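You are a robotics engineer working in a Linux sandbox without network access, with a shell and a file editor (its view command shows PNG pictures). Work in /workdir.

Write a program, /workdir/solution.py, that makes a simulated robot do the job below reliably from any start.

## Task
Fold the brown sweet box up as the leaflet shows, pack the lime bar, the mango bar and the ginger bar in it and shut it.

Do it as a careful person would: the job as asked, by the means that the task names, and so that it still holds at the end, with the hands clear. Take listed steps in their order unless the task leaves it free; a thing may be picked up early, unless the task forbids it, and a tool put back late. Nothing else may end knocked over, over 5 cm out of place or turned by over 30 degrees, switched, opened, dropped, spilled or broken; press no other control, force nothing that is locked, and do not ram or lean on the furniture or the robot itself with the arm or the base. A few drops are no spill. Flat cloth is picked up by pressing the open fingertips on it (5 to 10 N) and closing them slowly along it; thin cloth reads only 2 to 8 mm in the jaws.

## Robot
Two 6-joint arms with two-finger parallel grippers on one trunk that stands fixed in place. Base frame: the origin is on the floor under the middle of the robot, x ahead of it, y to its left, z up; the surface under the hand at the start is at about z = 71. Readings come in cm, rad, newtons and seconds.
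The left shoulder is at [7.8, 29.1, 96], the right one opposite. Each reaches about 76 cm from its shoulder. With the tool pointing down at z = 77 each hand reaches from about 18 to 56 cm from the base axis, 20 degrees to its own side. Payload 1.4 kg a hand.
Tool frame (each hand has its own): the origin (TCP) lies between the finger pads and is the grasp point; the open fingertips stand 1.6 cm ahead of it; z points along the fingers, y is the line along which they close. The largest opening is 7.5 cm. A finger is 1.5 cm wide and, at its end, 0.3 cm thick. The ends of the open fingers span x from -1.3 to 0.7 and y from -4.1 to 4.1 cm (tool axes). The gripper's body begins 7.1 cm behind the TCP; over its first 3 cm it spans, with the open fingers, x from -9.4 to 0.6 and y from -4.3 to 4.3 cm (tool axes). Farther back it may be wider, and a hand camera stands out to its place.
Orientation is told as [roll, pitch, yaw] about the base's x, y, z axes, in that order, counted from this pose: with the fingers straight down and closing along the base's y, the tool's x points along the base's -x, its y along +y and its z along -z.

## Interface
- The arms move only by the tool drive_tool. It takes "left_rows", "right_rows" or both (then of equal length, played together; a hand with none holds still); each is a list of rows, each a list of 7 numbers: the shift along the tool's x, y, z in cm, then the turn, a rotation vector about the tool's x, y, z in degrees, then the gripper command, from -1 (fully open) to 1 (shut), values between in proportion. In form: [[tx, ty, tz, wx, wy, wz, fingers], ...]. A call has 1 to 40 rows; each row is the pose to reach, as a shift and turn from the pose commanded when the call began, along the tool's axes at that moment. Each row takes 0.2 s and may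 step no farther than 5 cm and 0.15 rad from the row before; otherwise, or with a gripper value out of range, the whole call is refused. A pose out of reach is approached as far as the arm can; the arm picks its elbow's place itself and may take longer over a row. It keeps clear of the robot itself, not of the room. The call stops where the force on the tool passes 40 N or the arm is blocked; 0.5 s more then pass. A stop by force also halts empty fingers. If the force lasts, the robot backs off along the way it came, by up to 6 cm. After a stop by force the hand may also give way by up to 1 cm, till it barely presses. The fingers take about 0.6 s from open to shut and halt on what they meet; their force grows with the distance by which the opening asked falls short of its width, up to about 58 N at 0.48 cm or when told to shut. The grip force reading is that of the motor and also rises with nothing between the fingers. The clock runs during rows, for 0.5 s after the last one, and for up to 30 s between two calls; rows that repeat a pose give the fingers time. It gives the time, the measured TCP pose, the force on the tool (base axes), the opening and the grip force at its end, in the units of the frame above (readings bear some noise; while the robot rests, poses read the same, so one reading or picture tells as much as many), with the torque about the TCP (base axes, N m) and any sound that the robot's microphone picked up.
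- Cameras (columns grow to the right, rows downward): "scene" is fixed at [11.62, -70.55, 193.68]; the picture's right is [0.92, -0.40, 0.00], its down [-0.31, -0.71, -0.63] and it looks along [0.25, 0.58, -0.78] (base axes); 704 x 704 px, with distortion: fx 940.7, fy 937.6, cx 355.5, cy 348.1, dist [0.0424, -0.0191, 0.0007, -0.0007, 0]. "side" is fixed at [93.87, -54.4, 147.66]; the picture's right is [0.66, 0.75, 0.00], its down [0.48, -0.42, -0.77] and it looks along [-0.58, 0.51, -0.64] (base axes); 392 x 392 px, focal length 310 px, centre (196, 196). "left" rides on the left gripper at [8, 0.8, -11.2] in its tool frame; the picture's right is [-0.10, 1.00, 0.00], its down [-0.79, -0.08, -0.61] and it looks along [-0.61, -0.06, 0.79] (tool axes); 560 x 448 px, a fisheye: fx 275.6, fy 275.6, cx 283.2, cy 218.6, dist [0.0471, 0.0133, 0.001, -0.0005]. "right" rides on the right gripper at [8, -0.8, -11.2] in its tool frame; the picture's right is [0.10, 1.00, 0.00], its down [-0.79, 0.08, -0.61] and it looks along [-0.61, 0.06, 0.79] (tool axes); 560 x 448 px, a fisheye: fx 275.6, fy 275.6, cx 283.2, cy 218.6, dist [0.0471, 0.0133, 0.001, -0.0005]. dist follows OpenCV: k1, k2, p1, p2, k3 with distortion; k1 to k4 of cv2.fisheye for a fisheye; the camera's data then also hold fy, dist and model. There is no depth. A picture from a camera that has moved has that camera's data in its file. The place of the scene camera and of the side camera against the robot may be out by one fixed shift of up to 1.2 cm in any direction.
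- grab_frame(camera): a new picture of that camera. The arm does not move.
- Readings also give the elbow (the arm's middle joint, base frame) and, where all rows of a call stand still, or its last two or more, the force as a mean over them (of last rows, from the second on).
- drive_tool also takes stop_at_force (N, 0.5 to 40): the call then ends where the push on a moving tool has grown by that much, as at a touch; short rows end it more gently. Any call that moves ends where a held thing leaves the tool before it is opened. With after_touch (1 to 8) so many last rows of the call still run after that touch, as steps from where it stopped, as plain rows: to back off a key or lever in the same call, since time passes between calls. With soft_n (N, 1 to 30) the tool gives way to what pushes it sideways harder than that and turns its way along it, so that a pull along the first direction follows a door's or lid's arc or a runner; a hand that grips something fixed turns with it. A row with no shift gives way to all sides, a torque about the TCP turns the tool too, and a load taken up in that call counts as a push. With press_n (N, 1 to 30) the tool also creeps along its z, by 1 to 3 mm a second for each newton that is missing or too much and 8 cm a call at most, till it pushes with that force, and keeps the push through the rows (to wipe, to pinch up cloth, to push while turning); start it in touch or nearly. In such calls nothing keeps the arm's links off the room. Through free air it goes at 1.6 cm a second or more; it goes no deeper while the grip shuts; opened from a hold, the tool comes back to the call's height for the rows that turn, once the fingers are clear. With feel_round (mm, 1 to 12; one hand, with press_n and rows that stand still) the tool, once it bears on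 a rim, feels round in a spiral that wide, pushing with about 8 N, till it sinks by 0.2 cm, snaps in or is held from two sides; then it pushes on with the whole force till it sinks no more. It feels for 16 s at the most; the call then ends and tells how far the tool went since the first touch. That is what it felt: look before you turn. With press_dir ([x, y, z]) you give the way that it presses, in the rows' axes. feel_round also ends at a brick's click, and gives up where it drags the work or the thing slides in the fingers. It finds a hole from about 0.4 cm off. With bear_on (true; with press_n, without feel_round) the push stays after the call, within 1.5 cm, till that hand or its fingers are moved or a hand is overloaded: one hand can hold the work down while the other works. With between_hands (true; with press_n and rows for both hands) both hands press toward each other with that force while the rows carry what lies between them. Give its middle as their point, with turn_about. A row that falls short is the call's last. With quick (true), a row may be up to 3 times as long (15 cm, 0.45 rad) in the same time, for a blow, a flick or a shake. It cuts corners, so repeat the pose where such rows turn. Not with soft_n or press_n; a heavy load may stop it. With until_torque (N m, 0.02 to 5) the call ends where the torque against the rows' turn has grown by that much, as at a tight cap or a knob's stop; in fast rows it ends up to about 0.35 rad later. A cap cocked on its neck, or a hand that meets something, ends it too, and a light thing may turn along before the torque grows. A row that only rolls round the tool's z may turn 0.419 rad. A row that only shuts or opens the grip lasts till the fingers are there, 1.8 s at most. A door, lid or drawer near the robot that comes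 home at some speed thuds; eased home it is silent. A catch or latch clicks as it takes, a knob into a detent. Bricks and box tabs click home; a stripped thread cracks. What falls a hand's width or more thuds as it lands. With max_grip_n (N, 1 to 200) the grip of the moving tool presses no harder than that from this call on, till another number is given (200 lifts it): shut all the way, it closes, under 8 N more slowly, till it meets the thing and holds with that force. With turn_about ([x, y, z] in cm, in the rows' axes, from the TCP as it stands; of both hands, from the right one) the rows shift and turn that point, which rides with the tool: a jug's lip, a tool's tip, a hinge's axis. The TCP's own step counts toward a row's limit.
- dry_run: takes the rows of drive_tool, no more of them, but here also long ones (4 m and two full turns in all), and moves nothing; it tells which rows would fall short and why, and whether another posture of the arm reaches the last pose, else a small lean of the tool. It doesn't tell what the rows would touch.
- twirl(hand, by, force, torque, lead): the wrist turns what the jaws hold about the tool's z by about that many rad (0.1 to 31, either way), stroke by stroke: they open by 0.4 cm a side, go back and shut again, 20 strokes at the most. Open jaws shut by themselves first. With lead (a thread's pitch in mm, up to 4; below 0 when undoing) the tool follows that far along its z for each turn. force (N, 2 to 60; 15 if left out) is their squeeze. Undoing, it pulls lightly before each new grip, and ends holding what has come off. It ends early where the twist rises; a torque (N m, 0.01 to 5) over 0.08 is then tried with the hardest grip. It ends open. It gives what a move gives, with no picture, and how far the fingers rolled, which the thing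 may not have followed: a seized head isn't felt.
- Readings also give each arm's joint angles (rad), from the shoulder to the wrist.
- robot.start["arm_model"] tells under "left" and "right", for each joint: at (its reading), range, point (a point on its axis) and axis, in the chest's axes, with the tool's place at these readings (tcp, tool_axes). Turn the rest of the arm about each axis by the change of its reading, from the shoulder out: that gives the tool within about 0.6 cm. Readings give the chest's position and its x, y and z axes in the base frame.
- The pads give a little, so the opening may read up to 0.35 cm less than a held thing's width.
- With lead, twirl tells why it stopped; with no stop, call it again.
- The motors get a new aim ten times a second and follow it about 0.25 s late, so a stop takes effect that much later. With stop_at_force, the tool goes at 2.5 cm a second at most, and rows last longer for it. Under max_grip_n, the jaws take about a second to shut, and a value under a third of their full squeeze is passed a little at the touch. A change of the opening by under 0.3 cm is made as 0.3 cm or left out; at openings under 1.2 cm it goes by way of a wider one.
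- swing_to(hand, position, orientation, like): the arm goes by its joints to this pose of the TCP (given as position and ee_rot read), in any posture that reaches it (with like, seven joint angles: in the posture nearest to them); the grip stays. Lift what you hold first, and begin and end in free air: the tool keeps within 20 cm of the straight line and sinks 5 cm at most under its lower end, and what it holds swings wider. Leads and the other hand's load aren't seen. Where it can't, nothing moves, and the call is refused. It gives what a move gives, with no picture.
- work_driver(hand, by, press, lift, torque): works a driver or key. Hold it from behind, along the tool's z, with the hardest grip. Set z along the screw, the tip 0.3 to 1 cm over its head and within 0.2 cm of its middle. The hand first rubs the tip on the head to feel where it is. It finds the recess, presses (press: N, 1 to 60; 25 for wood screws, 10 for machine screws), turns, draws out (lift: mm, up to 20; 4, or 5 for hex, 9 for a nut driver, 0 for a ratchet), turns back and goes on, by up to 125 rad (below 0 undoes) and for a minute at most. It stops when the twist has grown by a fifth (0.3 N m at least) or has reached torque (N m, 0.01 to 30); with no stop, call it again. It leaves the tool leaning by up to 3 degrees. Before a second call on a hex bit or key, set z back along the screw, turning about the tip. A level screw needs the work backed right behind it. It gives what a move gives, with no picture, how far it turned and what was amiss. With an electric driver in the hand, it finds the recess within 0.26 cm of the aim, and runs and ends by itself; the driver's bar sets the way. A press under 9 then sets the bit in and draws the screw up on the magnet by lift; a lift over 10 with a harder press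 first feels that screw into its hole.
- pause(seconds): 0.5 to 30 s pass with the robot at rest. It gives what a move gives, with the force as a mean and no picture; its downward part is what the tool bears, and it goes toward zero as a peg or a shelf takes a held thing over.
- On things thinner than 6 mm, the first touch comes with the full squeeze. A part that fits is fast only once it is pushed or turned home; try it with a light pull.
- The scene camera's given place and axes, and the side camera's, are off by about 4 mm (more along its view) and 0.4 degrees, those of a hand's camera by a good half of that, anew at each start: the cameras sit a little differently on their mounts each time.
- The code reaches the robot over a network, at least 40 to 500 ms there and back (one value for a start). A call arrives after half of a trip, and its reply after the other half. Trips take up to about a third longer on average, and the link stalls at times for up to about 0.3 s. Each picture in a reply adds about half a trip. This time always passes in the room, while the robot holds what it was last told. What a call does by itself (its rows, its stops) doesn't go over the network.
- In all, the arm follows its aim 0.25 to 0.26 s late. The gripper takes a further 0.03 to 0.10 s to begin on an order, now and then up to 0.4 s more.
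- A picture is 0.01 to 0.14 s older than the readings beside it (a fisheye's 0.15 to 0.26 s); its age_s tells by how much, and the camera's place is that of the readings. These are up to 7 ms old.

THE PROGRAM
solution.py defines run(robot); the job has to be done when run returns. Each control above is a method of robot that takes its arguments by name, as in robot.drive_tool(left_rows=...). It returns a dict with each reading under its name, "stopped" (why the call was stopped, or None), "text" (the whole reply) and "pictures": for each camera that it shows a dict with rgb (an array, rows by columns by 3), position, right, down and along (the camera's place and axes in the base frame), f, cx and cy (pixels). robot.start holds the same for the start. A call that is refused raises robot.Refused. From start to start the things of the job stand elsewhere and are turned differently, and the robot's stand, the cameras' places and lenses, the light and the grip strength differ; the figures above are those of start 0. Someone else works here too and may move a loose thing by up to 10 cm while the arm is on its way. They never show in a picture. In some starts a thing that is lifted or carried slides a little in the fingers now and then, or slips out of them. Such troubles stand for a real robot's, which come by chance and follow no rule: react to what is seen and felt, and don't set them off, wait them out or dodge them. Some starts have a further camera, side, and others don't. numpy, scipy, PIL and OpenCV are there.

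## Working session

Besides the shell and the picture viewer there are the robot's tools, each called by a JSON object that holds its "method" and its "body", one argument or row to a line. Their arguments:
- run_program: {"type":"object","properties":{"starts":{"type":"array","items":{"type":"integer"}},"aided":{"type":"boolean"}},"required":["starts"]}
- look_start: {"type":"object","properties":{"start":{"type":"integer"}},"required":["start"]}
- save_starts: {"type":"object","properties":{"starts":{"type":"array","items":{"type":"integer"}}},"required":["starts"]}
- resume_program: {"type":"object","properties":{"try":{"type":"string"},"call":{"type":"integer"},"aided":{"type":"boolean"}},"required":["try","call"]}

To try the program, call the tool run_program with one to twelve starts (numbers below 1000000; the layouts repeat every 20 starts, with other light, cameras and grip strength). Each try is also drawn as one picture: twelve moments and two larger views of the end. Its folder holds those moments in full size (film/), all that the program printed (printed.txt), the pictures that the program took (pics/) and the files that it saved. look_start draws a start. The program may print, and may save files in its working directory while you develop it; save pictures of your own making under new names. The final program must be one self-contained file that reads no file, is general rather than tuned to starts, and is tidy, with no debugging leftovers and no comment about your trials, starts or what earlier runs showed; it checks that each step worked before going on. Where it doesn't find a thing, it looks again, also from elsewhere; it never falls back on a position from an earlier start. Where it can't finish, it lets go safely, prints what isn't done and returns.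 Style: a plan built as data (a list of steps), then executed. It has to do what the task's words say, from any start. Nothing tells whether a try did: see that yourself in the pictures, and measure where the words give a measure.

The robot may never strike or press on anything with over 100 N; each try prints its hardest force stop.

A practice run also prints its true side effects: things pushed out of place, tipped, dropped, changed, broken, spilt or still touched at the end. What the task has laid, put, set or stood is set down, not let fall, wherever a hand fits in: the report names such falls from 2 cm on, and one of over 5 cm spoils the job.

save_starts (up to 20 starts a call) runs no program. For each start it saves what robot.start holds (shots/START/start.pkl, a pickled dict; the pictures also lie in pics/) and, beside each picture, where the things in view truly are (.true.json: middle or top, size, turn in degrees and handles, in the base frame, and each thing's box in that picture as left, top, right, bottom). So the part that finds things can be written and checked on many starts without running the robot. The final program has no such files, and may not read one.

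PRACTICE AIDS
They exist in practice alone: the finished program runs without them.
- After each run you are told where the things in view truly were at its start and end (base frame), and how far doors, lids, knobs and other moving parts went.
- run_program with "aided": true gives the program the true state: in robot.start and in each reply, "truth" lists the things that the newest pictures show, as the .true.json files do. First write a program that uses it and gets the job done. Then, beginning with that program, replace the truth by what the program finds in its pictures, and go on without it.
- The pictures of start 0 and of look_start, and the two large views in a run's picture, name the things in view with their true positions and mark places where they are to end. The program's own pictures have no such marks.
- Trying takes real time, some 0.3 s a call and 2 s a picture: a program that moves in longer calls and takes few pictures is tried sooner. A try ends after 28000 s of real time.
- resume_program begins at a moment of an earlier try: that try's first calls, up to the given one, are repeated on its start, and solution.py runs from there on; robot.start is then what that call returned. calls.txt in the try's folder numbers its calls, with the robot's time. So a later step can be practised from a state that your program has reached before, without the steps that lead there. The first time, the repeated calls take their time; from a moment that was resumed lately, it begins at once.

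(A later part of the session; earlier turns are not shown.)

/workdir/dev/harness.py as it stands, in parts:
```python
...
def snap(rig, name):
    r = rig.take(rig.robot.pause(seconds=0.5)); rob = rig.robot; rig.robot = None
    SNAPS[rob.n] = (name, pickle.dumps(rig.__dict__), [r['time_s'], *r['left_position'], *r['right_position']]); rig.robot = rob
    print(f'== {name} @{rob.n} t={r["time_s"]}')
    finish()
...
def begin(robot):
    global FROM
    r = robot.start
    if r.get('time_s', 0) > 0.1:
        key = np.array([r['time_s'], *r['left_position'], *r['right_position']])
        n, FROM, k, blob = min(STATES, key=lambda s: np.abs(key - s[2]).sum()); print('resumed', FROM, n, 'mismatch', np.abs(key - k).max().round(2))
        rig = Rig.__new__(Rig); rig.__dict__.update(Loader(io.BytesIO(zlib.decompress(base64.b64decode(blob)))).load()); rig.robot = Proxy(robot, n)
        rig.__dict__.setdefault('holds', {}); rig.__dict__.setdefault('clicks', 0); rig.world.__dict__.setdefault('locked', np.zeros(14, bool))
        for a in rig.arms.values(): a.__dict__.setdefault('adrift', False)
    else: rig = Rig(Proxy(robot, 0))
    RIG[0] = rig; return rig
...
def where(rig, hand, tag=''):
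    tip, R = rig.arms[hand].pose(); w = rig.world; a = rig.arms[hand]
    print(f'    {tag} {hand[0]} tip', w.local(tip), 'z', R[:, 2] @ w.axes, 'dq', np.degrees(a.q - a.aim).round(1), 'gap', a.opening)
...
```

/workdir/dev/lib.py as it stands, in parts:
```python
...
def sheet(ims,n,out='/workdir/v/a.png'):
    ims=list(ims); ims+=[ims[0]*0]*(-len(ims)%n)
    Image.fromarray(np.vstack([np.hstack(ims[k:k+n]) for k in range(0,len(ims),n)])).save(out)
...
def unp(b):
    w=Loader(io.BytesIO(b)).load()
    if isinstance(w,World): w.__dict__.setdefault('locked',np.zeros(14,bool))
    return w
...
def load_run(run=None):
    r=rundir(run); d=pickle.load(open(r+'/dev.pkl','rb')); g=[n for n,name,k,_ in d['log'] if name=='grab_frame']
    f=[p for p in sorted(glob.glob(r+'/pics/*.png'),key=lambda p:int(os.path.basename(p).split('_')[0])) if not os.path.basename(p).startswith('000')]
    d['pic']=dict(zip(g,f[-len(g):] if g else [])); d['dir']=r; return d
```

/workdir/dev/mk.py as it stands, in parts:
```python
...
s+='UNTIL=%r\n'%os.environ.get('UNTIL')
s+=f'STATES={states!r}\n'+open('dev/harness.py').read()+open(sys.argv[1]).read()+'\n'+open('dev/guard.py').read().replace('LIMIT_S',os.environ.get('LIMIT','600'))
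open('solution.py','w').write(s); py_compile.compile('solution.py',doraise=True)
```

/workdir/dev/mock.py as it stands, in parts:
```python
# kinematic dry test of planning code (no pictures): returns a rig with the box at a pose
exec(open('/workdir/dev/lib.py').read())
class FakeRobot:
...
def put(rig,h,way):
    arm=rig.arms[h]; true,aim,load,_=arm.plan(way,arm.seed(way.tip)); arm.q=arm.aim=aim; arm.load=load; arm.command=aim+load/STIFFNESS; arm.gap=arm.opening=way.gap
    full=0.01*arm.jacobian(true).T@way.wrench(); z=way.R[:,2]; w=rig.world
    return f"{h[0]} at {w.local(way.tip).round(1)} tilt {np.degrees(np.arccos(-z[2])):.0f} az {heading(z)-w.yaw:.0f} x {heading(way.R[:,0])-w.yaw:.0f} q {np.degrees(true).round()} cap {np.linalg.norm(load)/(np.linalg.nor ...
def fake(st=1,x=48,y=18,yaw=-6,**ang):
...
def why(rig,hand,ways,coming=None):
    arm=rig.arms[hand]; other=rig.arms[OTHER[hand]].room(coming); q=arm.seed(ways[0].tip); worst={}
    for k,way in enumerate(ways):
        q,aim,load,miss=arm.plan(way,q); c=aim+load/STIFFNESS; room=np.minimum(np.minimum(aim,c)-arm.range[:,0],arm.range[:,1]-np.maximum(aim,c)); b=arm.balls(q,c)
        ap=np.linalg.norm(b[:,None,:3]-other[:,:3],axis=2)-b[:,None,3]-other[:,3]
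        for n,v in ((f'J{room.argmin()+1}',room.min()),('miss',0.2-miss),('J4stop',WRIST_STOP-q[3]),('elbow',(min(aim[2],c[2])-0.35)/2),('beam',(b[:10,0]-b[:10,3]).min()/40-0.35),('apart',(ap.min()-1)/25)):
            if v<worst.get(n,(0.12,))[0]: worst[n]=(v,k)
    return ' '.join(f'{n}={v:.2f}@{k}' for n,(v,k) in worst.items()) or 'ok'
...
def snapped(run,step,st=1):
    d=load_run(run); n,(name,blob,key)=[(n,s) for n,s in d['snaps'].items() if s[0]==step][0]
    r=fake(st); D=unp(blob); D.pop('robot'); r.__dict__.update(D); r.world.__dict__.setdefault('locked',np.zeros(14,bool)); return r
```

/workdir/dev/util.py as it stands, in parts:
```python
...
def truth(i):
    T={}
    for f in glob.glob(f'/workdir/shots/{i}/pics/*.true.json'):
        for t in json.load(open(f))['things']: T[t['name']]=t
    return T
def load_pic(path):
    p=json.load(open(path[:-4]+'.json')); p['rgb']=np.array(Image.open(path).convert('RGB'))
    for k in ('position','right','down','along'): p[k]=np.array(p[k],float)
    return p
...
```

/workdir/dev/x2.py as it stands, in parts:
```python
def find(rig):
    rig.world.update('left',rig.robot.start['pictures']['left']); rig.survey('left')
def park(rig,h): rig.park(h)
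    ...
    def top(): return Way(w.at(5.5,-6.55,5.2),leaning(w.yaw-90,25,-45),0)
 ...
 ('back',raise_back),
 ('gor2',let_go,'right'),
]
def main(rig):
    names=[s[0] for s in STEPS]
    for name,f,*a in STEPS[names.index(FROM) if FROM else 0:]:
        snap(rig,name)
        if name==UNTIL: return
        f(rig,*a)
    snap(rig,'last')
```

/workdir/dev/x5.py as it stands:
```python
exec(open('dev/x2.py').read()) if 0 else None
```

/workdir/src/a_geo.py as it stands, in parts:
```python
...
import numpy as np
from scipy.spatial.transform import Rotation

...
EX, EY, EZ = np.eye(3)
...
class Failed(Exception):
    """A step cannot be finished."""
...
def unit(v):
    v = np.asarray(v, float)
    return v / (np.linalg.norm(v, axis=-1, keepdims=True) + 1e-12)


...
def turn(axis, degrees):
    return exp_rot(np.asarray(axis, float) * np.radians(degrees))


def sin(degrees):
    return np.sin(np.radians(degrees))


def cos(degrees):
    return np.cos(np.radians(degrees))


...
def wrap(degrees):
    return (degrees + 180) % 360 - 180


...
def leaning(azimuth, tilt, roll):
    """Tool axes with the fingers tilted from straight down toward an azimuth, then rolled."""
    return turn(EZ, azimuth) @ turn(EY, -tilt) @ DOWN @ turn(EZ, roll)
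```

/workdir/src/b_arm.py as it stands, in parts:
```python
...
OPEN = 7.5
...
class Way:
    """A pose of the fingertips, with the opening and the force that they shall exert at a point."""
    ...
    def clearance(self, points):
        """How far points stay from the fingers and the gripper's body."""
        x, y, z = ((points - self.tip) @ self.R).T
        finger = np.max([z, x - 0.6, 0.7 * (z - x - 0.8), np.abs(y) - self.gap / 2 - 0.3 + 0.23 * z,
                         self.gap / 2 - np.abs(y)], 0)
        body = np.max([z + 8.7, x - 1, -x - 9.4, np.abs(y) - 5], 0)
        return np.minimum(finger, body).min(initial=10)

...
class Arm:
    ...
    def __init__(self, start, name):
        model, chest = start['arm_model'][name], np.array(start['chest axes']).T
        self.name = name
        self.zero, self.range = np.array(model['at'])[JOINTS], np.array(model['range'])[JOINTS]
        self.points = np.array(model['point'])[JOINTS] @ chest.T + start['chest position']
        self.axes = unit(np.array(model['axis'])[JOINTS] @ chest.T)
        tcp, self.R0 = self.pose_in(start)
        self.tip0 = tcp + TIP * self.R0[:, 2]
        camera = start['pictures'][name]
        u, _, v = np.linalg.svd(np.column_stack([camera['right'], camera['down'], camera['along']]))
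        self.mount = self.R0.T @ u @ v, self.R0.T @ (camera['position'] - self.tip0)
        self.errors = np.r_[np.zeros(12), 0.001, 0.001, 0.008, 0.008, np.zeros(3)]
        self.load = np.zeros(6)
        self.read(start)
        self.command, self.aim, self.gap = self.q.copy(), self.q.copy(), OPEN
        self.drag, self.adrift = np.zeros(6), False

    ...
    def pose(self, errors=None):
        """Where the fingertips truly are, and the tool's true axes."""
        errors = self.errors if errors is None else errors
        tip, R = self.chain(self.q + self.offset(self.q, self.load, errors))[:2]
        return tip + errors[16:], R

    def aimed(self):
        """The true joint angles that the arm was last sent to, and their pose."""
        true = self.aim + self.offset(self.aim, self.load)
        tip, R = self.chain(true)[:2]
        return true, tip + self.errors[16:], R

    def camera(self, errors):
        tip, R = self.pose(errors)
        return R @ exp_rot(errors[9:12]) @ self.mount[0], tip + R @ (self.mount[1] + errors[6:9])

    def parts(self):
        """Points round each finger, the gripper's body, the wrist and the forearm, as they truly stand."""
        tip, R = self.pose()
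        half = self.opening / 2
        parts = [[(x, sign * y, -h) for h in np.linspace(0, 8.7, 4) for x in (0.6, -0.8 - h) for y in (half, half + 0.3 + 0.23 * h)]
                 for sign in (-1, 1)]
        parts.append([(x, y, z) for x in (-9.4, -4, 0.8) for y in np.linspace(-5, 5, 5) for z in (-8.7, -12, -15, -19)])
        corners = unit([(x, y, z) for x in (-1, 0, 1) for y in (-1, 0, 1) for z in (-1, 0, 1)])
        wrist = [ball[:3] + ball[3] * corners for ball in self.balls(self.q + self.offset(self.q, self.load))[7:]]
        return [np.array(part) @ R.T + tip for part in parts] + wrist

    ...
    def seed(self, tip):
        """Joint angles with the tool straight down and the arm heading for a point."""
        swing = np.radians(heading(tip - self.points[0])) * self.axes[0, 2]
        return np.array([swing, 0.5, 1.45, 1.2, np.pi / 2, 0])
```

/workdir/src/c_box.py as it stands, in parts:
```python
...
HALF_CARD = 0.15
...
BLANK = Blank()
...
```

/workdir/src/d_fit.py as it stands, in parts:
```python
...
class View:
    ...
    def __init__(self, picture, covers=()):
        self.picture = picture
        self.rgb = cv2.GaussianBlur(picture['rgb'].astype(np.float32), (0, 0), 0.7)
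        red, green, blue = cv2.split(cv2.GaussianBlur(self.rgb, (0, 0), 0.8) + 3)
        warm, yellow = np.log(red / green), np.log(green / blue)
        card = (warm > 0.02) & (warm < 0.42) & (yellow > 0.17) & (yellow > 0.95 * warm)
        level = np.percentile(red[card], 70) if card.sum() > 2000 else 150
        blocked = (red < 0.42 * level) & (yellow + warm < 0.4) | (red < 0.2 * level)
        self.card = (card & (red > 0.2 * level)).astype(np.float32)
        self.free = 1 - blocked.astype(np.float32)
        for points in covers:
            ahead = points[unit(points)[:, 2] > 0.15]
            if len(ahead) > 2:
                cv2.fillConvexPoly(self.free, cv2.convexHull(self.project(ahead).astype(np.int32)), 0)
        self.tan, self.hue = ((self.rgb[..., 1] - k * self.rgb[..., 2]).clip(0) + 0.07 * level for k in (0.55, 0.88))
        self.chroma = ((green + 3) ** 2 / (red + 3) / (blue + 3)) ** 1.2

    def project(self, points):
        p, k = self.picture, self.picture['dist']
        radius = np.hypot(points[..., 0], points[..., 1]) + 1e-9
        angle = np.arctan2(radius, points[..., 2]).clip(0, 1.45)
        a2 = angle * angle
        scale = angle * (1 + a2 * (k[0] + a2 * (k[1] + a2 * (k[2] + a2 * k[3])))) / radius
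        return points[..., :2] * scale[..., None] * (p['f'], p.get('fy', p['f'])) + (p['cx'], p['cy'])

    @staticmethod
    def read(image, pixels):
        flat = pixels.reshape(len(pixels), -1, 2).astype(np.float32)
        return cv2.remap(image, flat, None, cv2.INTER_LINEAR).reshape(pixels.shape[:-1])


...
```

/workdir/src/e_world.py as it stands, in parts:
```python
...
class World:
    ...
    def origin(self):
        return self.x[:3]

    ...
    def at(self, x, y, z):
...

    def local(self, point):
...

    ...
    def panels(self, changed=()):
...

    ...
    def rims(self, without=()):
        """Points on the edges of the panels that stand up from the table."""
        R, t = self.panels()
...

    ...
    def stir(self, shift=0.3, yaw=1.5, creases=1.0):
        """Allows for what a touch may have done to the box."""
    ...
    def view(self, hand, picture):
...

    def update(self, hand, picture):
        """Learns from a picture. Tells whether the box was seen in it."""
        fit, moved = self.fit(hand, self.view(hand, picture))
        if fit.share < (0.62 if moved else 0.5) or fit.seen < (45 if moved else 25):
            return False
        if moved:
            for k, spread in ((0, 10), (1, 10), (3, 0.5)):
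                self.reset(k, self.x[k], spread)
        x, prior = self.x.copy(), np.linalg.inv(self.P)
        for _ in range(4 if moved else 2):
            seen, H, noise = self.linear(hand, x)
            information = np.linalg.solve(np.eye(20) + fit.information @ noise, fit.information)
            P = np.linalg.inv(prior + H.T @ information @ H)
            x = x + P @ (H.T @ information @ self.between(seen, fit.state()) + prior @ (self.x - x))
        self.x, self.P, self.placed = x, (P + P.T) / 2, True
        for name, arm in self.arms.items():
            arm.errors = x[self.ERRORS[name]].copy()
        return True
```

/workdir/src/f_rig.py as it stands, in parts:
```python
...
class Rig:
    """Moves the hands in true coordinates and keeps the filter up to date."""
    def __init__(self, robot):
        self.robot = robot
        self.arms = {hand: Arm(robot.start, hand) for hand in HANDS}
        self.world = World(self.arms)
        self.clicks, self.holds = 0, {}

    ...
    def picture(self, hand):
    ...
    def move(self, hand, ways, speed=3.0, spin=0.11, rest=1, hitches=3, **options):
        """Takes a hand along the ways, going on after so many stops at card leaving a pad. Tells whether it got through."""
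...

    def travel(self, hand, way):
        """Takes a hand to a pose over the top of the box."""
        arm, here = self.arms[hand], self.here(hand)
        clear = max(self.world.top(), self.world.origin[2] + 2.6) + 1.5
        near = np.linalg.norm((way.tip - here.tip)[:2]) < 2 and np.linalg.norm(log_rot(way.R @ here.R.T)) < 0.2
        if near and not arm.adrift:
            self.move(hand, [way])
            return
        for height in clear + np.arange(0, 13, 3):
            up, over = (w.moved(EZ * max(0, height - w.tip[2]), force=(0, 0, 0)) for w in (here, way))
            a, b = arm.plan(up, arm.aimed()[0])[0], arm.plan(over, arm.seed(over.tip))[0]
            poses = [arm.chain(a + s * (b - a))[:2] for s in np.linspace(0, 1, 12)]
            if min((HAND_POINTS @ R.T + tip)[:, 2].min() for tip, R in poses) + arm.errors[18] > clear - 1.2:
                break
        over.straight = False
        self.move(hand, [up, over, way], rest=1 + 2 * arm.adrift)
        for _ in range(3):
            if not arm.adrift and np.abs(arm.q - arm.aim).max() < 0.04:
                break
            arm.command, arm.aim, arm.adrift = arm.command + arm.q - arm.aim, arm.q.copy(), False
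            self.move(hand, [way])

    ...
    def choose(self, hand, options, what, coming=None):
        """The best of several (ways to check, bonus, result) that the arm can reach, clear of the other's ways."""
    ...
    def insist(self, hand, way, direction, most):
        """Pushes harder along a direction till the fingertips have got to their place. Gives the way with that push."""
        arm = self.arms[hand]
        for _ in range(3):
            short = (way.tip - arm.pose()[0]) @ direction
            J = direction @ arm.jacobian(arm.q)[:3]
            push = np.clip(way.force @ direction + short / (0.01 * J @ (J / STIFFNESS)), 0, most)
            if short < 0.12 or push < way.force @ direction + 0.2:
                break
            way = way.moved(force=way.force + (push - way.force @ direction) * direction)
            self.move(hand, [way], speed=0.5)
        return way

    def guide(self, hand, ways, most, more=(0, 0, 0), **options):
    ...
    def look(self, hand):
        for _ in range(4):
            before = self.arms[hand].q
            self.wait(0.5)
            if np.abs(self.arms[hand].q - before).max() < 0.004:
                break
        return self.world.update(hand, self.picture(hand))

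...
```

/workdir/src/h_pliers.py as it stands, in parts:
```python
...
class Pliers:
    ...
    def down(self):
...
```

View /workdir/v/a.png

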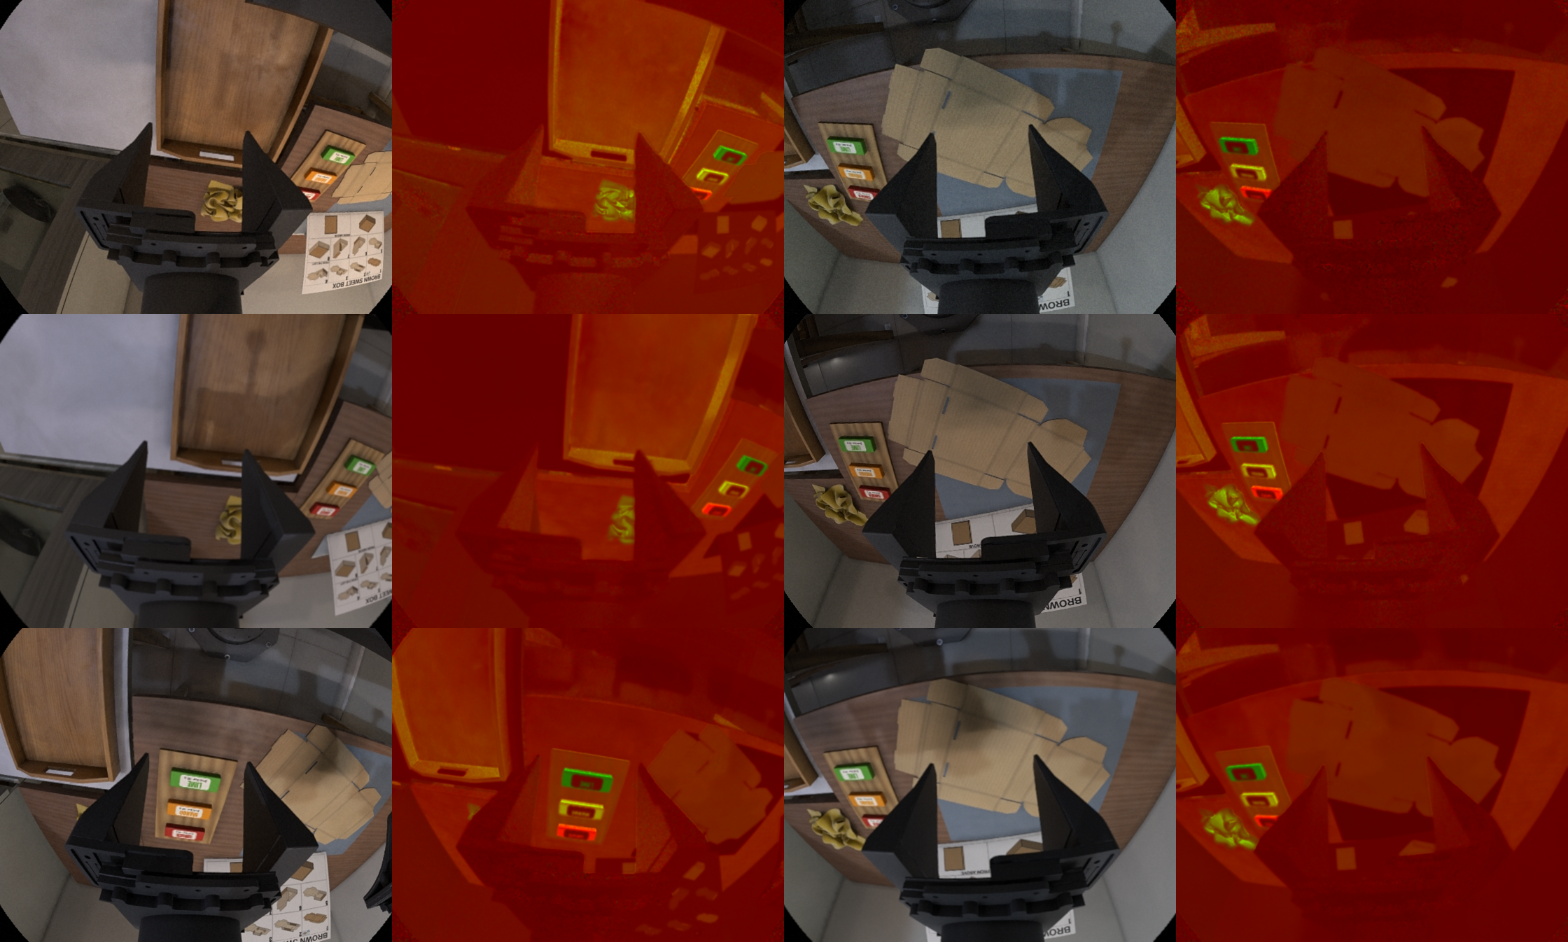

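```bash
cd /workdir; cat > src/n_bars.py <<'EOF'


# ---------------------------------------------------------------- the bars

BAR = np.array([9.6, 3.6, 1.7])
BAR_WEIGHT = 0.6
# A wrapper's colour, as the logarithms of red over green and of green over blue.
WRAPPERS = {'lime': (-0.46, 0.96), 'mango': (0.59, 1.32), 'ginger': (1.1, 0.36)}
CORNERS = np.array([(x, y, z) for x in (-0.5, 0.5) for y in (-0.5, 0.5) for z in (-0.5, 0.5)])


class Bar:
    """A bar that lies on its face or on its side."""

    def __init__(self, middle, yaw, size):
        self.middle, self.yaw, self.size = np.asarray(middle, float), yaw, size

    def corners(self):
        return self.middle + (CORNERS * self.size) @ turn(EZ, self.yaw).T


def wrapper_patches(rgb, name):
    """The outlines of the patches that have a wrapper's colour, the largest first."""
    red, green, blue = cv2.split(cv2.GaussianBlur(rgb.astype(np.float32), (0, 0), 0.8) + 5)
    colour, wanted = np.dstack([np.log(red / green), np.log(green / blue)]), np.array(WRAPPERS[name])
    depth = np.maximum(colour @ wanted / (wanted @ wanted), 1)
    mask = np.linalg.norm((colour - depth[..., None] * wanted) * (1.3, 1), axis=2) < 0.45
    mask = cv2.morphologyEx(cv2.dilate(mask.astype(np.uint8), np.ones((2, 2))), cv2.MORPH_OPEN, np.ones((3, 3)))
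    patches = cv2.findContours(mask, cv2.RETR_EXTERNAL, cv2.CHAIN_APPROX_NONE)[0]
    return [p[:, 0] - 0.5 for p in sorted(patches, key=cv2.contourArea, reverse=True)[:6] if cv2.contourArea(p) > 40]


def fit_bar(outline, eye, size, table, in_sight):
    """The bar whose shadow, cast from the camera on the outline's plane, matches it. Gives the misfit too."""
    (x, y), (a, b), yaw = cv2.minAreaRect(outline[:, :2].astype(np.float32))
    around = np.array([(cos(angle), sin(angle)) for angle in yaw + np.arange(0, 360, 15)])
    reach, weight = (outline[:, :2] @ around.T).max(0), np.ones(len(around))

    def spans(v):
        rays = Bar(v[:3], 10 * v[3], size).corners() - eye
        return (eye + rays * (outline[0, 2] - eye[2]) / rays[:, 2:])[:, :2] @ around.T

    def misfit(v):
        over = spans(v).max(0) - reach
        return np.r_[over * np.where(over > 0, weight, 1), 0.15 * (v[2] - size[2] / 2 - table - 0.6)]

    v = np.array([x, y, table + 0.6 + size[2] / 2, (yaw + 90 * (a < b)) / 10])
    for _ in range(3):
        weight = np.where(in_sight(Bar(v[:3], 10 * v[3], size).corners()), 1, 0.02)[spans(v).argmax(0)]
        v = least_squares(misfit, v, loss='soft_l1', f_scale=0.15).x
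    return np.sqrt((misfit(v) ** 2).sum() / weight.sum()) + (weight.mean() < 0.5), Bar(v[:3], 10 * v[3], size)


def see_bar(rig, name):
    """Where the right hand's newest picture shows a bar, or None."""
    world, arm = rig.world, rig.arms['right']
    view, (R, eye) = rig.view, arm.camera(arm.errors)
    table, (panel_R, panel_t) = world.origin[2] - HALF_CARD, world.panels()

    def in_sight(points):
        hidden = BLANK.depth(R.T @ panel_R, (panel_t - eye) @ R, (points - eye) @ R, 0)[0] > 0.5
        return (view.read(view.open, view.project((points - eye) @ R)) > 0.9) & ~hidden

    rays = [view.rays(patch) @ R.T for patch in wrapper_patches(view.picture['rgb'], name)]
    patches = [eye + ray * (table + 2 - eye[2]) / ray[:, 2:] for ray in rays if ray[:, 2].max() < -0.2]
    fits = []
    for patch in patches[:3]:
        near = [other for other in patches if np.linalg.norm(other - patch.mean(0), axis=1).max() < 10]
        for outline in [patch] + [np.vstack(near)] * (len(near) > 1):
            for size, doubt in ((BAR, 0), (BAR[[0, 2, 1]], 0.05)):
                misfit, bar = fit_bar(outline, eye, size, table, in_sight)
                if -0.7 < bar.middle[2] - size[2] / 2 - table < 2.7:
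                    fits.append((misfit + doubt, bar))
    misfit, bar = min(fits, key=lambda fit: fit[0], default=(1, None))
    rig.misfit = misfit  # DEV
    return bar if misfit < 0.3 else None


def find_bar(rig, name):
    """Looks for a bar from where the hand is, and then from one place after another."""
    world, arm = rig.world, rig.arms['right']
    for place in (None, (46, -16), world.at(0, -8, 0)[:2], (53, -22), (38, -12), (42, -28)):
        if place is not None:
            tip = np.r_[place, world.origin[2] + 12]
            views = [Way(tip, leaning(azimuth, tilt, 0), OPEN) for tilt in (12, 22) for azimuth in (70, 45)]
            rig.travel('right', rig.choose('right', [([way], -0.02 * k, way) for k, way in enumerate(views)], 'a view of the bars'))
        rig.look('right')
        bar = see_bar(rig, name)
        if bar is not None:
            return bar
    raise Failed(f'the {name} bar is not to be seen')


def is_packed(world, bar):
    """Whether a bar lies on the base, clear of where the wings and the lid's flap come down."""
    x, y, z = world.local(bar.corners()).T
    return np.abs(x).max() < 6.75 and y.min() > -4.9 and y.max() < 7 and z.min() < 0.95


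def round_bar(world, bar, tilt, aslant, gap):
    """Fingers on both sides of a bar, leaning along it toward the lid and aslant away from the robot."""
    azimuth = world.yaw + 90 + wrap(2 * (bar.yaw - world.yaw - 90)) / 2
    R = turn(turn(EZ, azimuth)[:, 0], -aslant) @ leaning(azimuth, tilt, 0)
    return Way(bar.middle + (bar.size[2] / 2 - 0.95 + 1.3 * sin(aslant)) * EZ, R, gap)


def pick_bar(rig, name, bar):
    """Takes a bar up gently. Gives it as it lay, or None if the fingers do not hold it."""
    world, arm = rig.world, rig.arms['right']
    for _ in range(4):
        room = 0.8 if np.abs(world.local(bar.middle)[:2]).max() < 7 else 2.0
        options = []
        for tilt in (24, 30, 15):
            for aslant in (0, 5, 10, 15, 20):
                grasp = round_bar(world, bar, tilt, aslant, bar.size[1] + room)
                if grasp.clearance(world.rims()) > 0.1:
                    options.append(([grasp, grasp.moved(7 * EZ)], -0.015 * aslant - 0.002 * abs(tilt - 24), grasp))
        grasp = rig.choose('right', options, f'the {name} bar')
        rig.travel('right', grasp.moved(6 * EZ), over=8)
        before, bar = bar, find_bar(rig, name)
        if np.linalg.norm(bar.middle - before.middle) < 0.8 and abs(wrap(2 * (bar.yaw - before.yaw))) < 8 and bar.size[1] == before.size[1] \
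                and np.linalg.norm(rig.here('right').tip - grasp.tip) < 6.5:
            break
    grasp = grasp.moved(bar.middle - before.middle)
    print('    bar', name, bar.middle, round(bar.yaw), bar.size, round(rig.misfit, 2), truth_of(rig).get(name + ' bar'))  # DEV
    rig.move('right', [grasp.moved(2 * EZ), grasp], speed=1.5, rest=2, max_grip_n=5)
    rig.move('right', [grasp.moved(gap=0)], rest=9)
    where(rig, 'right', 'grip'); print(arm.grip)  # DEV
    held = abs(arm.opening - bar.size[1]) < 0.6
    high = grasp.moved((world.origin[2] + 5.7 + bar.size[2] / 2 - bar.middle[2]) * EZ, 0, BAR_WEIGHT * EZ)
    if held and rig.move('right', [high], speed=1.5, hitches=0) and abs(arm.opening - bar.size[1]) < 0.6:
        return bar
    rig.move('right', [Way(*arm.pose(), bar.size[1] + room)], rest=3)
    rig.move('right', [high.moved(gap=bar.size[1] + room, force=(0, 0, 0))], speed=1.5)
    return None


def lay_bar(rig, bar, x):
    """Carries the held bar low over the front wall and sets it down at its place in the box."""
    world, arm = rig.world, rig.arms['right']

    def plan():
        options = []
        for tilt in (24, 30, 36):
            laid = round_bar(world, Bar(world.at(x, 0.9, HALF_CARD + bar.size[2] / 2), world.yaw + 90, bar.size), tilt, 0, 0)
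            options.append(([laid, laid.moved(5.6 * EZ)], -0.002 * tilt, laid))
        return rig.choose('right', options, 'the inside of the box')

    arm.carried = CORNERS * (11, 4.2, 2.6) @ turn(EY, 24).T
    laid, held = plan(), True
    for _ in range(3):
        held = rig.move('right', [laid.moved(5.6 * EZ, force=BAR_WEIGHT * EZ)], speed=2.0, hitches=0)
        rig.look('right')
        before, laid = laid, plan()
        if not held or np.linalg.norm(laid.tip - before.tip) < 1.5:
            break
    arm.carried = None
    if held and abs(arm.opening - bar.size[1]) < 0.6:
        rig.move('right', [laid.moved(height * EZ, force=BAR_WEIGHT * EZ) for height in (5.6, 2.2)], speed=1.5, hitches=0)
        rig.move('right', [laid.moved(-0.1 * EZ, force=-0.5 * EZ)], speed=0.7, rest=2, hitches=0)
        where(rig, 'right', 'laid')  # DEV
    here = Way(*arm.pose(), bar.size[1] + 0.5)
    rig.move('right', [here], rest=4)
    rig.move('right', [here.moved((laid.tip[2] + height - here.tip[2]) * EZ) for height in (2, 7)], speed=1.2)
    world.stir(0.15, 0.7)


def pack_bar(rig, name, x):
    for _ in range(5):
        bar = find_bar(rig, name)
        print('    seen', name, rig.world.local(bar.middle), round(wrap(bar.yaw - rig.world.yaw)), round(rig.misfit, 2), truth_of(rig).get(name + ' bar'))  # DEV
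        if is_packed(rig.world, bar):
            return
        bar = pick_bar(rig, name, bar)
        if bar is not None:
            lay_bar(rig, bar, x)
    raise Failed(f'the {name} bar is not in the box')
EOF
python3 - <<'EOF'
s=open('src/a_geo.py').read()
s=s.replace("from scipy.spatial","from scipy.optimize import least_squares\nfrom scipy.spatial")
open('src/a_geo.py','w').write(s)
s=open('src/d_fit.py').read()
s=s.replace("""        self.free = 1 - blocked.astype(np.float32)
        for points in covers:
            ahead = points[unit(points)[:, 2] > 0.15]
            if len(ahead) > 2:
                cv2.fillConvexPoly(self.free, cv2.convexHull(self.project(ahead).astype(np.int32)), 0)
""","""        self.open = np.ones_like(red)
        for points in covers:
            ahead = points[unit(points)[:, 2] > 0.15]
            if len(ahead) > 2:
                cv2.fillConvexPoly(self.open, cv2.convexHull(self.project(ahead).astype(np.int32)), 0)
        self.free = self.open * ~blocked
""")
s=s.replace("""    @staticmethod
    def read(image, pixels):""","""    def rays(self, pixels):
        p, k = self.picture, self.picture['dist']
        flat = (pixels - (p['cx'], p['cy'])) / (p['f'], p.get('fy', p['f']))
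        angles = np.linspace(0, 1.45, 100)
        angle = np.interp(np.linalg.norm(flat, axis=1), angles * np.polyval([*k[3::-1], 1], angles ** 2), angles)
        return np.column_stack([unit(flat) * np.sin(angle)[:, None], np.cos(angle)])

    @staticmethod
    def read(image, pixels):""")
open('src/d_fit.py','w').write(s)
s=open('src/e_world.py').read()
s=s.replace('''    def update(self, hand, picture):
        """Learns from a picture. Tells whether the box was seen in it."""
        fit, moved = self.fit(hand, self.view(hand, picture))''','''    def update(self, hand, view):
        """Learns from a view. Tells whether the box was seen in it."""
        fit, moved = self.fit(hand, view)''')
open('src/e_world.py','w').write(s)
s=open('src/f_rig.py').read()
s=s.replace("        return self.world.update(hand, self.picture(hand))","        self.view = self.world.view(hand, self.picture(hand))\n        return self.world.update(hand, self.view)")
s=s.replace("self.clicks, self.holds = 0, {}","self.clicks, self.holds, self.view = 0, {}, None")
s=s.replace('''    def travel(self, hand, way):
        """Takes a hand to a pose over the top of the box."""
        arm, here = self.arms[hand], self.here(hand)
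        clear = max(self.world.top(), self.world.origin[2] + 2.6) + 1.5
''','''    def travel(self, hand, way, over=None):
        """Takes a hand to a pose over the top of the box, or else over a given height above the table."""
        arm, here = self.arms[hand], self.here(hand)
        clear = max(self.world.top(), self.world.origin[2] + 2.6) + 1.5 if over is None else self.world.origin[2] + over
''').replace("""            up, over = (w.moved(EZ * max(0, height - w.tip[2]), force=(0, 0, 0)) for w in (here, way))
            a, b = arm.plan(up, arm.aimed()[0])[0], arm.plan(over, arm.seed(over.tip))[0]""","""            up, above = (w.moved(EZ * max(0, height - w.tip[2]), force=(0, 0, 0)) for w in (here, way))
            a, b = arm.plan(up, arm.aimed()[0])[0], arm.plan(above, arm.seed(above.tip))[0]""").replace("""        over.straight = False
        self.move(hand, [up, over, way]""","""        above.straight = False
        self.move(hand, [up, above, way]""")
open('src/f_rig.py','w').write(s)
s=open('src/b_arm.py').read()
s=s.replace("self.drag, self.adrift = np.zeros(6), False","self.drag, self.adrift, self.carried = np.zeros(6), False, None")
s=s.replace("        corners = unit([(x, y, z) for x in (-1, 0, 1)","        parts += [self.carried] if self.carried is not None else []\n        corners = unit([(x, y, z) for x in (-1, 0, 1)")
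s=s.replace("Points round each finger, the gripper's body, the wrist and the forearm, as they truly stand.","Points round each finger, the gripper's body, its load, the wrist and the forearm, as they truly stand.")
open('src/b_arm.py','w').write(s)
s=open('src/n_bars.py').read()
s=s.replace("'a view of the bars'))","'a view of the bars'), 8)")
open('src/n_bars.py','w').write(s)
s=open('dev/harness.py').read()
s=s.replace("for a in rig.arms.values(): a.__dict__.setdefault('adrift', False)","for a in rig.arms.values(): a.__dict__.setdefault('adrift', False); a.__dict__.setdefault('carried', None)")
s=s.replace("rob = rig.robot; rig.robot = None\n","rob = rig.robot; rig.robot = None; rig.view = None\n")
open('dev/harness.py','w').write(s)
s=open('dev/lib.py').read()
s=s.replace("    return w\n","    for a in (w.arms if isinstance(w,World) else w['arms']).values(): a.__dict__.setdefault('carried',None)\n    return w\n",1)
open('dev/lib.py','w').write(s)
s=open('dev/x2.py').read()
s=s.replace("rig.world.update('left',rig.robot.start['pictures']['left'])","rig.world.update('left',rig.world.view('left',rig.robot.start['pictures']['left']))")
s=s.replace(""" ('gor2',let_go,'right'),
""",""" ('gor2',let_go,'right'),
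 ('last',park,'left'),
 ('lime',pack_bar,'lime',4.25),
 ('mango',pack_bar,'mango',0),
 ('ginger',pack_bar,'ginger',-4.25),
""").replace("snap(rig,'last')","snap(rig,'packed')")
open('dev/x2.py','w').write(s)
EOF
cat > dev/t25.py <<'EOF'
exec(open('/workdir/dev/mock.py').read())
truth_of=lambda r:{}
# bars in earlier right-hand pictures
for run,ns in (('063',(1097,1100,1107)),):
    d=load_run(run)
    for n in ns:
        L=[l for l in d['looks'] if l[0]==n][0]; r=fake(1); r.world=unp(L[2]); r.arms=r.world.arms; r.view=r.world.view('right',load_pic(d['pic'][n])); t0=time.time()
        print(n,[(b and (b.middle.round(1).tolist(),round(b.yaw),b.size[1]),round(r.misfit,2)) for b in (see_bar(r,k) for k in WRAPPERS)],time.time()-t0)
for i in range(20):
    r=Rig(FakeRobot(i)); r.world.x[:4]=48,17,73.15,0; r.view=r.world.view('right',r.robot.start['pictures']['right']); T=truth(i); o=[]
    for k in WRAPPERS:
        b=see_bar(r,k); t=T[k+' bar']; o.append(f"{(b.middle-t['centre']).round(1)} {wrap(2*(b.yaw-t['yaw']))/2:.0f} {b.size[1]} {r.misfit:.2f}" if b else f'- {r.misfit:.2f}')
    print(i,' | '.join(o))
EOF
python3 dev/t25.py
```

```text
1097 [(([39.9, -12.0, 73.4], 89, np.float64(3.6)), np.float64(0.08)), (None, 1), (None, 1)] 0.22454380989074707
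1100 [(None, np.float64(0.31)), (None, 1), (None, 1)] 0.2268366813659668
1107 [(None, 1), (None, 1), (None, np.float64(1.19))] 0.14957547187805176
0 - 1.00 | - 1.00 | - 1.00
1 [ 1.   0.6 -1.2] 1 3.6 0.10 | - 1.00 | - 1.00
2 - 1.00 | - 1.00 | - 1.00
3 - 1.00 | - 1.00 | - 1.00
4 - 1.00 | - 1.00 | - 1.00
5 - 1.00 | - 1.00 | - 1.00
6 - 1.00 | - 1.00 | - 1.00
7 - 1.00 | - 1.00 | - 1.00
8 - 1.00 | - 1.00 | - 1.00
9 - 1.00 | - 1.00 | - 1.00
10 [-3.  -3.2 -0.5] -4 1.7 0.22 | - 1.00 | - 1.00
11 [-0.1 -0.8 -0.2] -2 1.7 0.26 | - 1.00 | - 1.00
12 - 1.00 | - 1.00 | - 1.00
13 - 1.00 | - 1.00 | - 1.00
14 [-0.2 -1.4 -0.6] 3 1.7 0.23 | - 1.00 | - 1.00
15 - 1.00 | - 1.00 | - 1.00
16 - 1.00 | - 1.00 | - 1.00
17 [-2.7  5.8 -0.7] 2 3.6 0.22 | - 1.00 | - 1.00
18 - 1.00 | - 1.26 | - 1.00
19 - 1.00 | - 1.00 | - 1.00
```

```bash
cd /workdir; cat > dev/t26.py <<'EOF'
exec(open('/workdir/dev/mock.py').read())
def show(run,n,s=3,crop=None):
    d=load_run(run); L=[l for l in d['looks'] if l[0]==n][0]; r=fake(1); r.world=unp(L[2]); r.arms=r.world.arms; p=load_pic(d['pic'][n]); r.view=r.world.view('right',p)
    im=cv2.resize(p['rgb'],None,fx=s,fy=s,interpolation=cv2.INTER_CUBIC); R,eye=r.arms['right'].camera(r.arms['right'].errors)
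    global fit_bar
    for k in WRAPPERS:
        for q in wrapper_patches(p['rgb'],k): cv2.polylines(im,[((q+0.5)*s).astype(np.int32)],True,(0,255,255),1)
        got=[]; f0=fit_bar
        def fb(*a): got.append(f0(*a)); return got[-1]
        fit_bar=fb; b=see_bar(r,k); fit_bar=f0; print(n,k,[(round(m,2),g.middle.round(1).tolist()) for m,g in got[:4]])
        if got:
            for c in r.view.project((got[0][1].corners()-eye)@R): cv2.circle(im,tuple(((c+0.5)*s).astype(int).tolist()),2,(255,0,255),-1)
    return im if crop is None else im[crop[1]*s:crop[3]*s,crop[0]*s:crop[2]*s]
if __name__=='__main__':
    sheet([show(sys.argv[1],int(n),int(sys.argv[3]),eval(sys.argv[4]) if len(sys.argv)>4 else None) for n in sys.argv[2].split(',')],2)
EOF
python3 dev/t26.py 063 1097,1100 3 "(0,0,240,220)"
```

```text
1097 lime [(np.float64(0.08), [39.9, -12.0, 73.4]), (np.float64(0.22), [38.1, -10.9, 79.0]), (np.float64(0.08), [39.9, -12.0, 73.4]), (np.float64(0.22), [38.1, -10.9, 79.0])]
1097 mango [(np.float64(0.12), [48.6, -12.2, 72.6]), (np.float64(0.2), [48.1, -11.8, 73.2])]
1097 ginger [(np.float64(0.13), [57.4, -12.3, 72.4]), (np.float64(0.21), [57.7, -12.3, 72.0])]
1100 lime [(np.float64(0.1), [40.1, -12.4, 72.9]), (np.float64(0.26), [39.4, -11.7, 74.3]), (np.float64(0.1), [40.1, -12.4, 72.9]), (np.float64(0.26), [39.4, -11.7, 74.3])]
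1100 mango [(np.float64(0.13), [49.1, -12.6, 72.0]), (np.float64(0.23), [48.8, -12.5, 72.1])]
1100 ginger [(np.float64(0.21), [59.5, -13.8, 69.9]), (np.float64(0.28), [57.7, -12.6, 71.7])]
```

View /workdir/v/a.png

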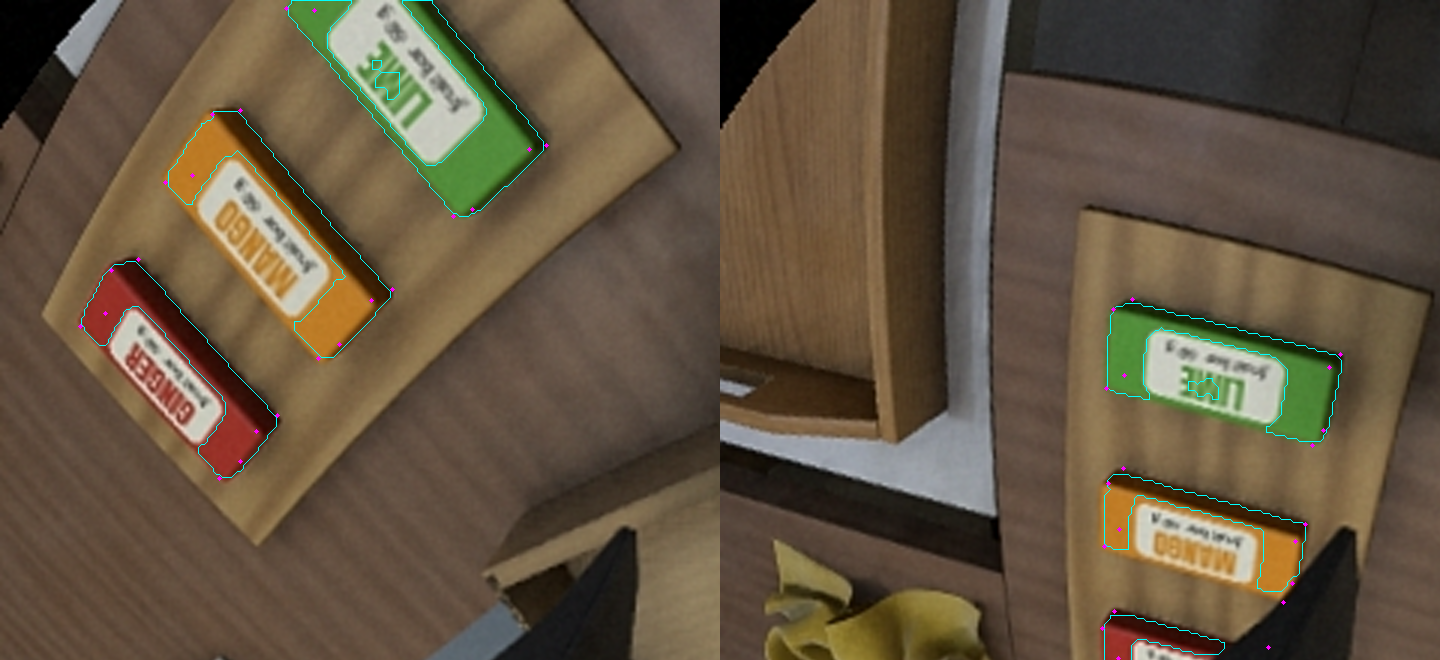

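```bash
cd /workdir; python3 - <<'EOF'
s=open('src/n_bars.py').read()
s=s.replace("for angle in yaw + np.arange(0, 360, 15)])","for angle in (yaw + np.add.outer([0, 90, 180, 270], [-12, 0, 12])).ravel()])")
s=s.replace("reach, weight = (outline[:, :2] @ around.T).max(0), np.ones(len(around))","distance = np.linalg.norm(outline.mean(0) - eye)\n    reach, weight = (outline[:, :2] @ around.T).max(0) + 0.003 * distance, np.ones(len(around))")
s=s.replace("0.15 * (v[2] - size[2] / 2 - table - 0.6)]","0.03 * distance * (v[2] - size[2] / 2 - table - 0.6)]")
s=s.replace("v = least_squares(misfit, v, loss='soft_l1', f_scale=0.15).x","v = least_squares(misfit, v).x")
open('src/n_bars.py','w').write(s)
EOF
python3 dev/t25.py | cut -c1-220 | sed 's/np.float64//g' | head -14
cat > dev/t27.py <<'EOF'
exec(open('/workdir/dev/mock.py').read())
r=snapped('065','last'); w=r.world; az=25; arm=r.arms['left']; put(r,'left',Way(np.r_[arm.points[0,:2]+24*np.array([cos(az),sin(az)]),96],leaning(az,0,0),7))
for x,y,yaw in ((41,-11,-90),(49,-11,-90),(57,-11,-83),(60,-14,-103),(62,-11,-85),(64,-6,-85)):
    bar=Bar((x,y,74.6),yaw,BAR); print(x,y,yaw,[(t,a,why(r,'right',[g,g.moved(7*EZ)])) for t in (24,) for a in (0,10,15,20) for g in [round_bar(w,bar,t,a,5.6)]])
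for x in (4.25,0,-4.25): print(x,[(t,why(r,'right',[g,g.moved(5.6*EZ)]),round(g.clearance(w.rims()),1)) for t in (24,30,36) for g in [round_bar(w,Bar(w.at(x,0.9,1),w.yaw+90,BAR),t,0,4.1)]])
for place in ((46, -16), w.at(0, -8, 0)[:2], (53, -22), (38, -12), (42, -28)):
    print(place,[why(r,'right',[Way(np.r_[place,w.origin[2]+12],leaning(a,t,0),OPEN)]) for t in (12,22) for a in (70,45)])
EOF
python3 dev/t27.py | sed 's/np.float64//g'
```

```text
1097 [(([39.5, -11.6, 74.3], 90, (3.6)), (0.06)), (([47.6, -11.6, 74.2], 90, (3.6)), (0.11)), (([55.7, -11.6, 74.2], 90, (3.6)), (0.13))] 0.1821584701538086
1100 [(([39.5, -11.9, 74.2], 90, (3.6)), (0.08)), (([47.7, -11.8, 74.1], 89, (3.6)), (0.17)), (([55.7, -11.8, 74.2], 90, (3.6)), (0.18))] 0.17182183265686035
1107 [(None, 1), (None, 1), (None, (0.64))] 0.14582109451293945
0 [-0.2  2.4 -0.3] -3 3.6 0.26 | [-1.2  1.1 -0.3] -3 3.6 0.26 | - 1.03
1 [ 0.6  0.4 -0.2] 1 3.6 0.09 | [ 0.9  0.3 -0.3] 1 3.6 0.16 | [ 1.6  0.4 -0.2] 1 3.6 0.13
2 [-3.6  0.6 -0.4] 4 3.6 0.30 | - 0.41 | - 1.34
3 [ 0.8  0.6 -0.2] -2 3.6 0.10 | - 0.33 | - 1.00
4 [-0.3 -0.7 -0.4] 3 3.6 0.16 | [-1.4 -0.2  0.7] 3 1.7 0.13 | [-0.8 -0.1 -0.4] 4 3.6 0.26
5 - 0.31 | - 0.44 | - 1.92
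6 [ 0.8  0.6 -0.3] 1 3.6 0.17 | - 0.64 | - 0.31
7 [-0.2 -0.9 -0.4] 1 3.6 0.20 | [-0.4 -0.9 -0.4] 3 3.6 0.26 | [-0.3 -0.9 -0.4] 2 3.6 0.24
8 [ 0.3 -0.  -0.3] -2 3.6 0.11 | [-0.7 -0.1  0.7] -2 1.7 0.12 | [ 0.3  0.  -0.3] -2 3.6 0.17
9 [0.1 0.6 0.6] -1 1.7 0.19 | [ 1.   0.5 -0.3] -2 3.6 0.19 | [ 1.5  0.4 -0.3] -2 3.6 0.18
10 [-2.9 -3.2 -0.3] -4 3.6 0.15 | - 0.36 | - 0.42
41 -11 -90 [(24, 0, 'ok'), (24, 10, 'ok'), (24, 15, 'ok'), (24, 20, 'ok')]
49 -11 -90 [(24, 0, 'ok'), (24, 10, 'ok'), (24, 15, 'ok'), (24, 20, 'ok')]
57 -11 -83 [(24, 0, 'elbow=-0.02@0 miss=-0.90@1 J4stop=0.09@1'), (24, 10, 'ok'), (24, 15, 'ok'), (24, 20, 'ok')]
60 -14 -103 [(24, 0, 'elbow=-0.06@0 miss=-1.04@1'), (24, 10, 'ok'), (24, 15, 'ok'), (24, 20, 'ok')]
62 -11 -85 [(24, 0, 'miss=-4.90@1 elbow=-0.03@0 J4stop=0.06@1'), (24, 10, 'miss=-0.91@1 elbow=-0.05@0'), (24, 15, 'ok'), (24, 20, 'ok')]
64 -6 -85 [(24, 0, 'J3=0.01@0 miss=-7.91@1 J4stop=-0.03@1 elbow=-0.15@0'), (24, 10, 'miss=-3.30@1 elbow=-0.06@0'), (24, 15, 'miss=-2.24@1 elbow=0.01@0'), (24, 20, 'elbow=-0.06@1 miss=0.11@1')]
4.25 [(24, 'elbow=-0.06@1', (0.7)), (30, 'ok', (0.6)), (36, 'ok', (0.5))]
0 [(24, 'ok', (3.2)), (30, 'ok', (3.2)), (36, 'ok', (2.8))]
-4.25 [(24, 'ok', (0.5)), (30, 'ok', (0.5)), (36, 'ok', (0.4))]
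(46, -16) ['ok', 'ok', 'ok', 'ok']
[40.17  3.89] ['ok', 'ok', 'ok', 'ok']
(53, -22) ['ok', 'ok', 'ok', 'ok']
(38, -12) ['ok', 'ok', 'ok', 'ok']
(42, -28) ['ok', 'ok', 'ok', 'ok']
```

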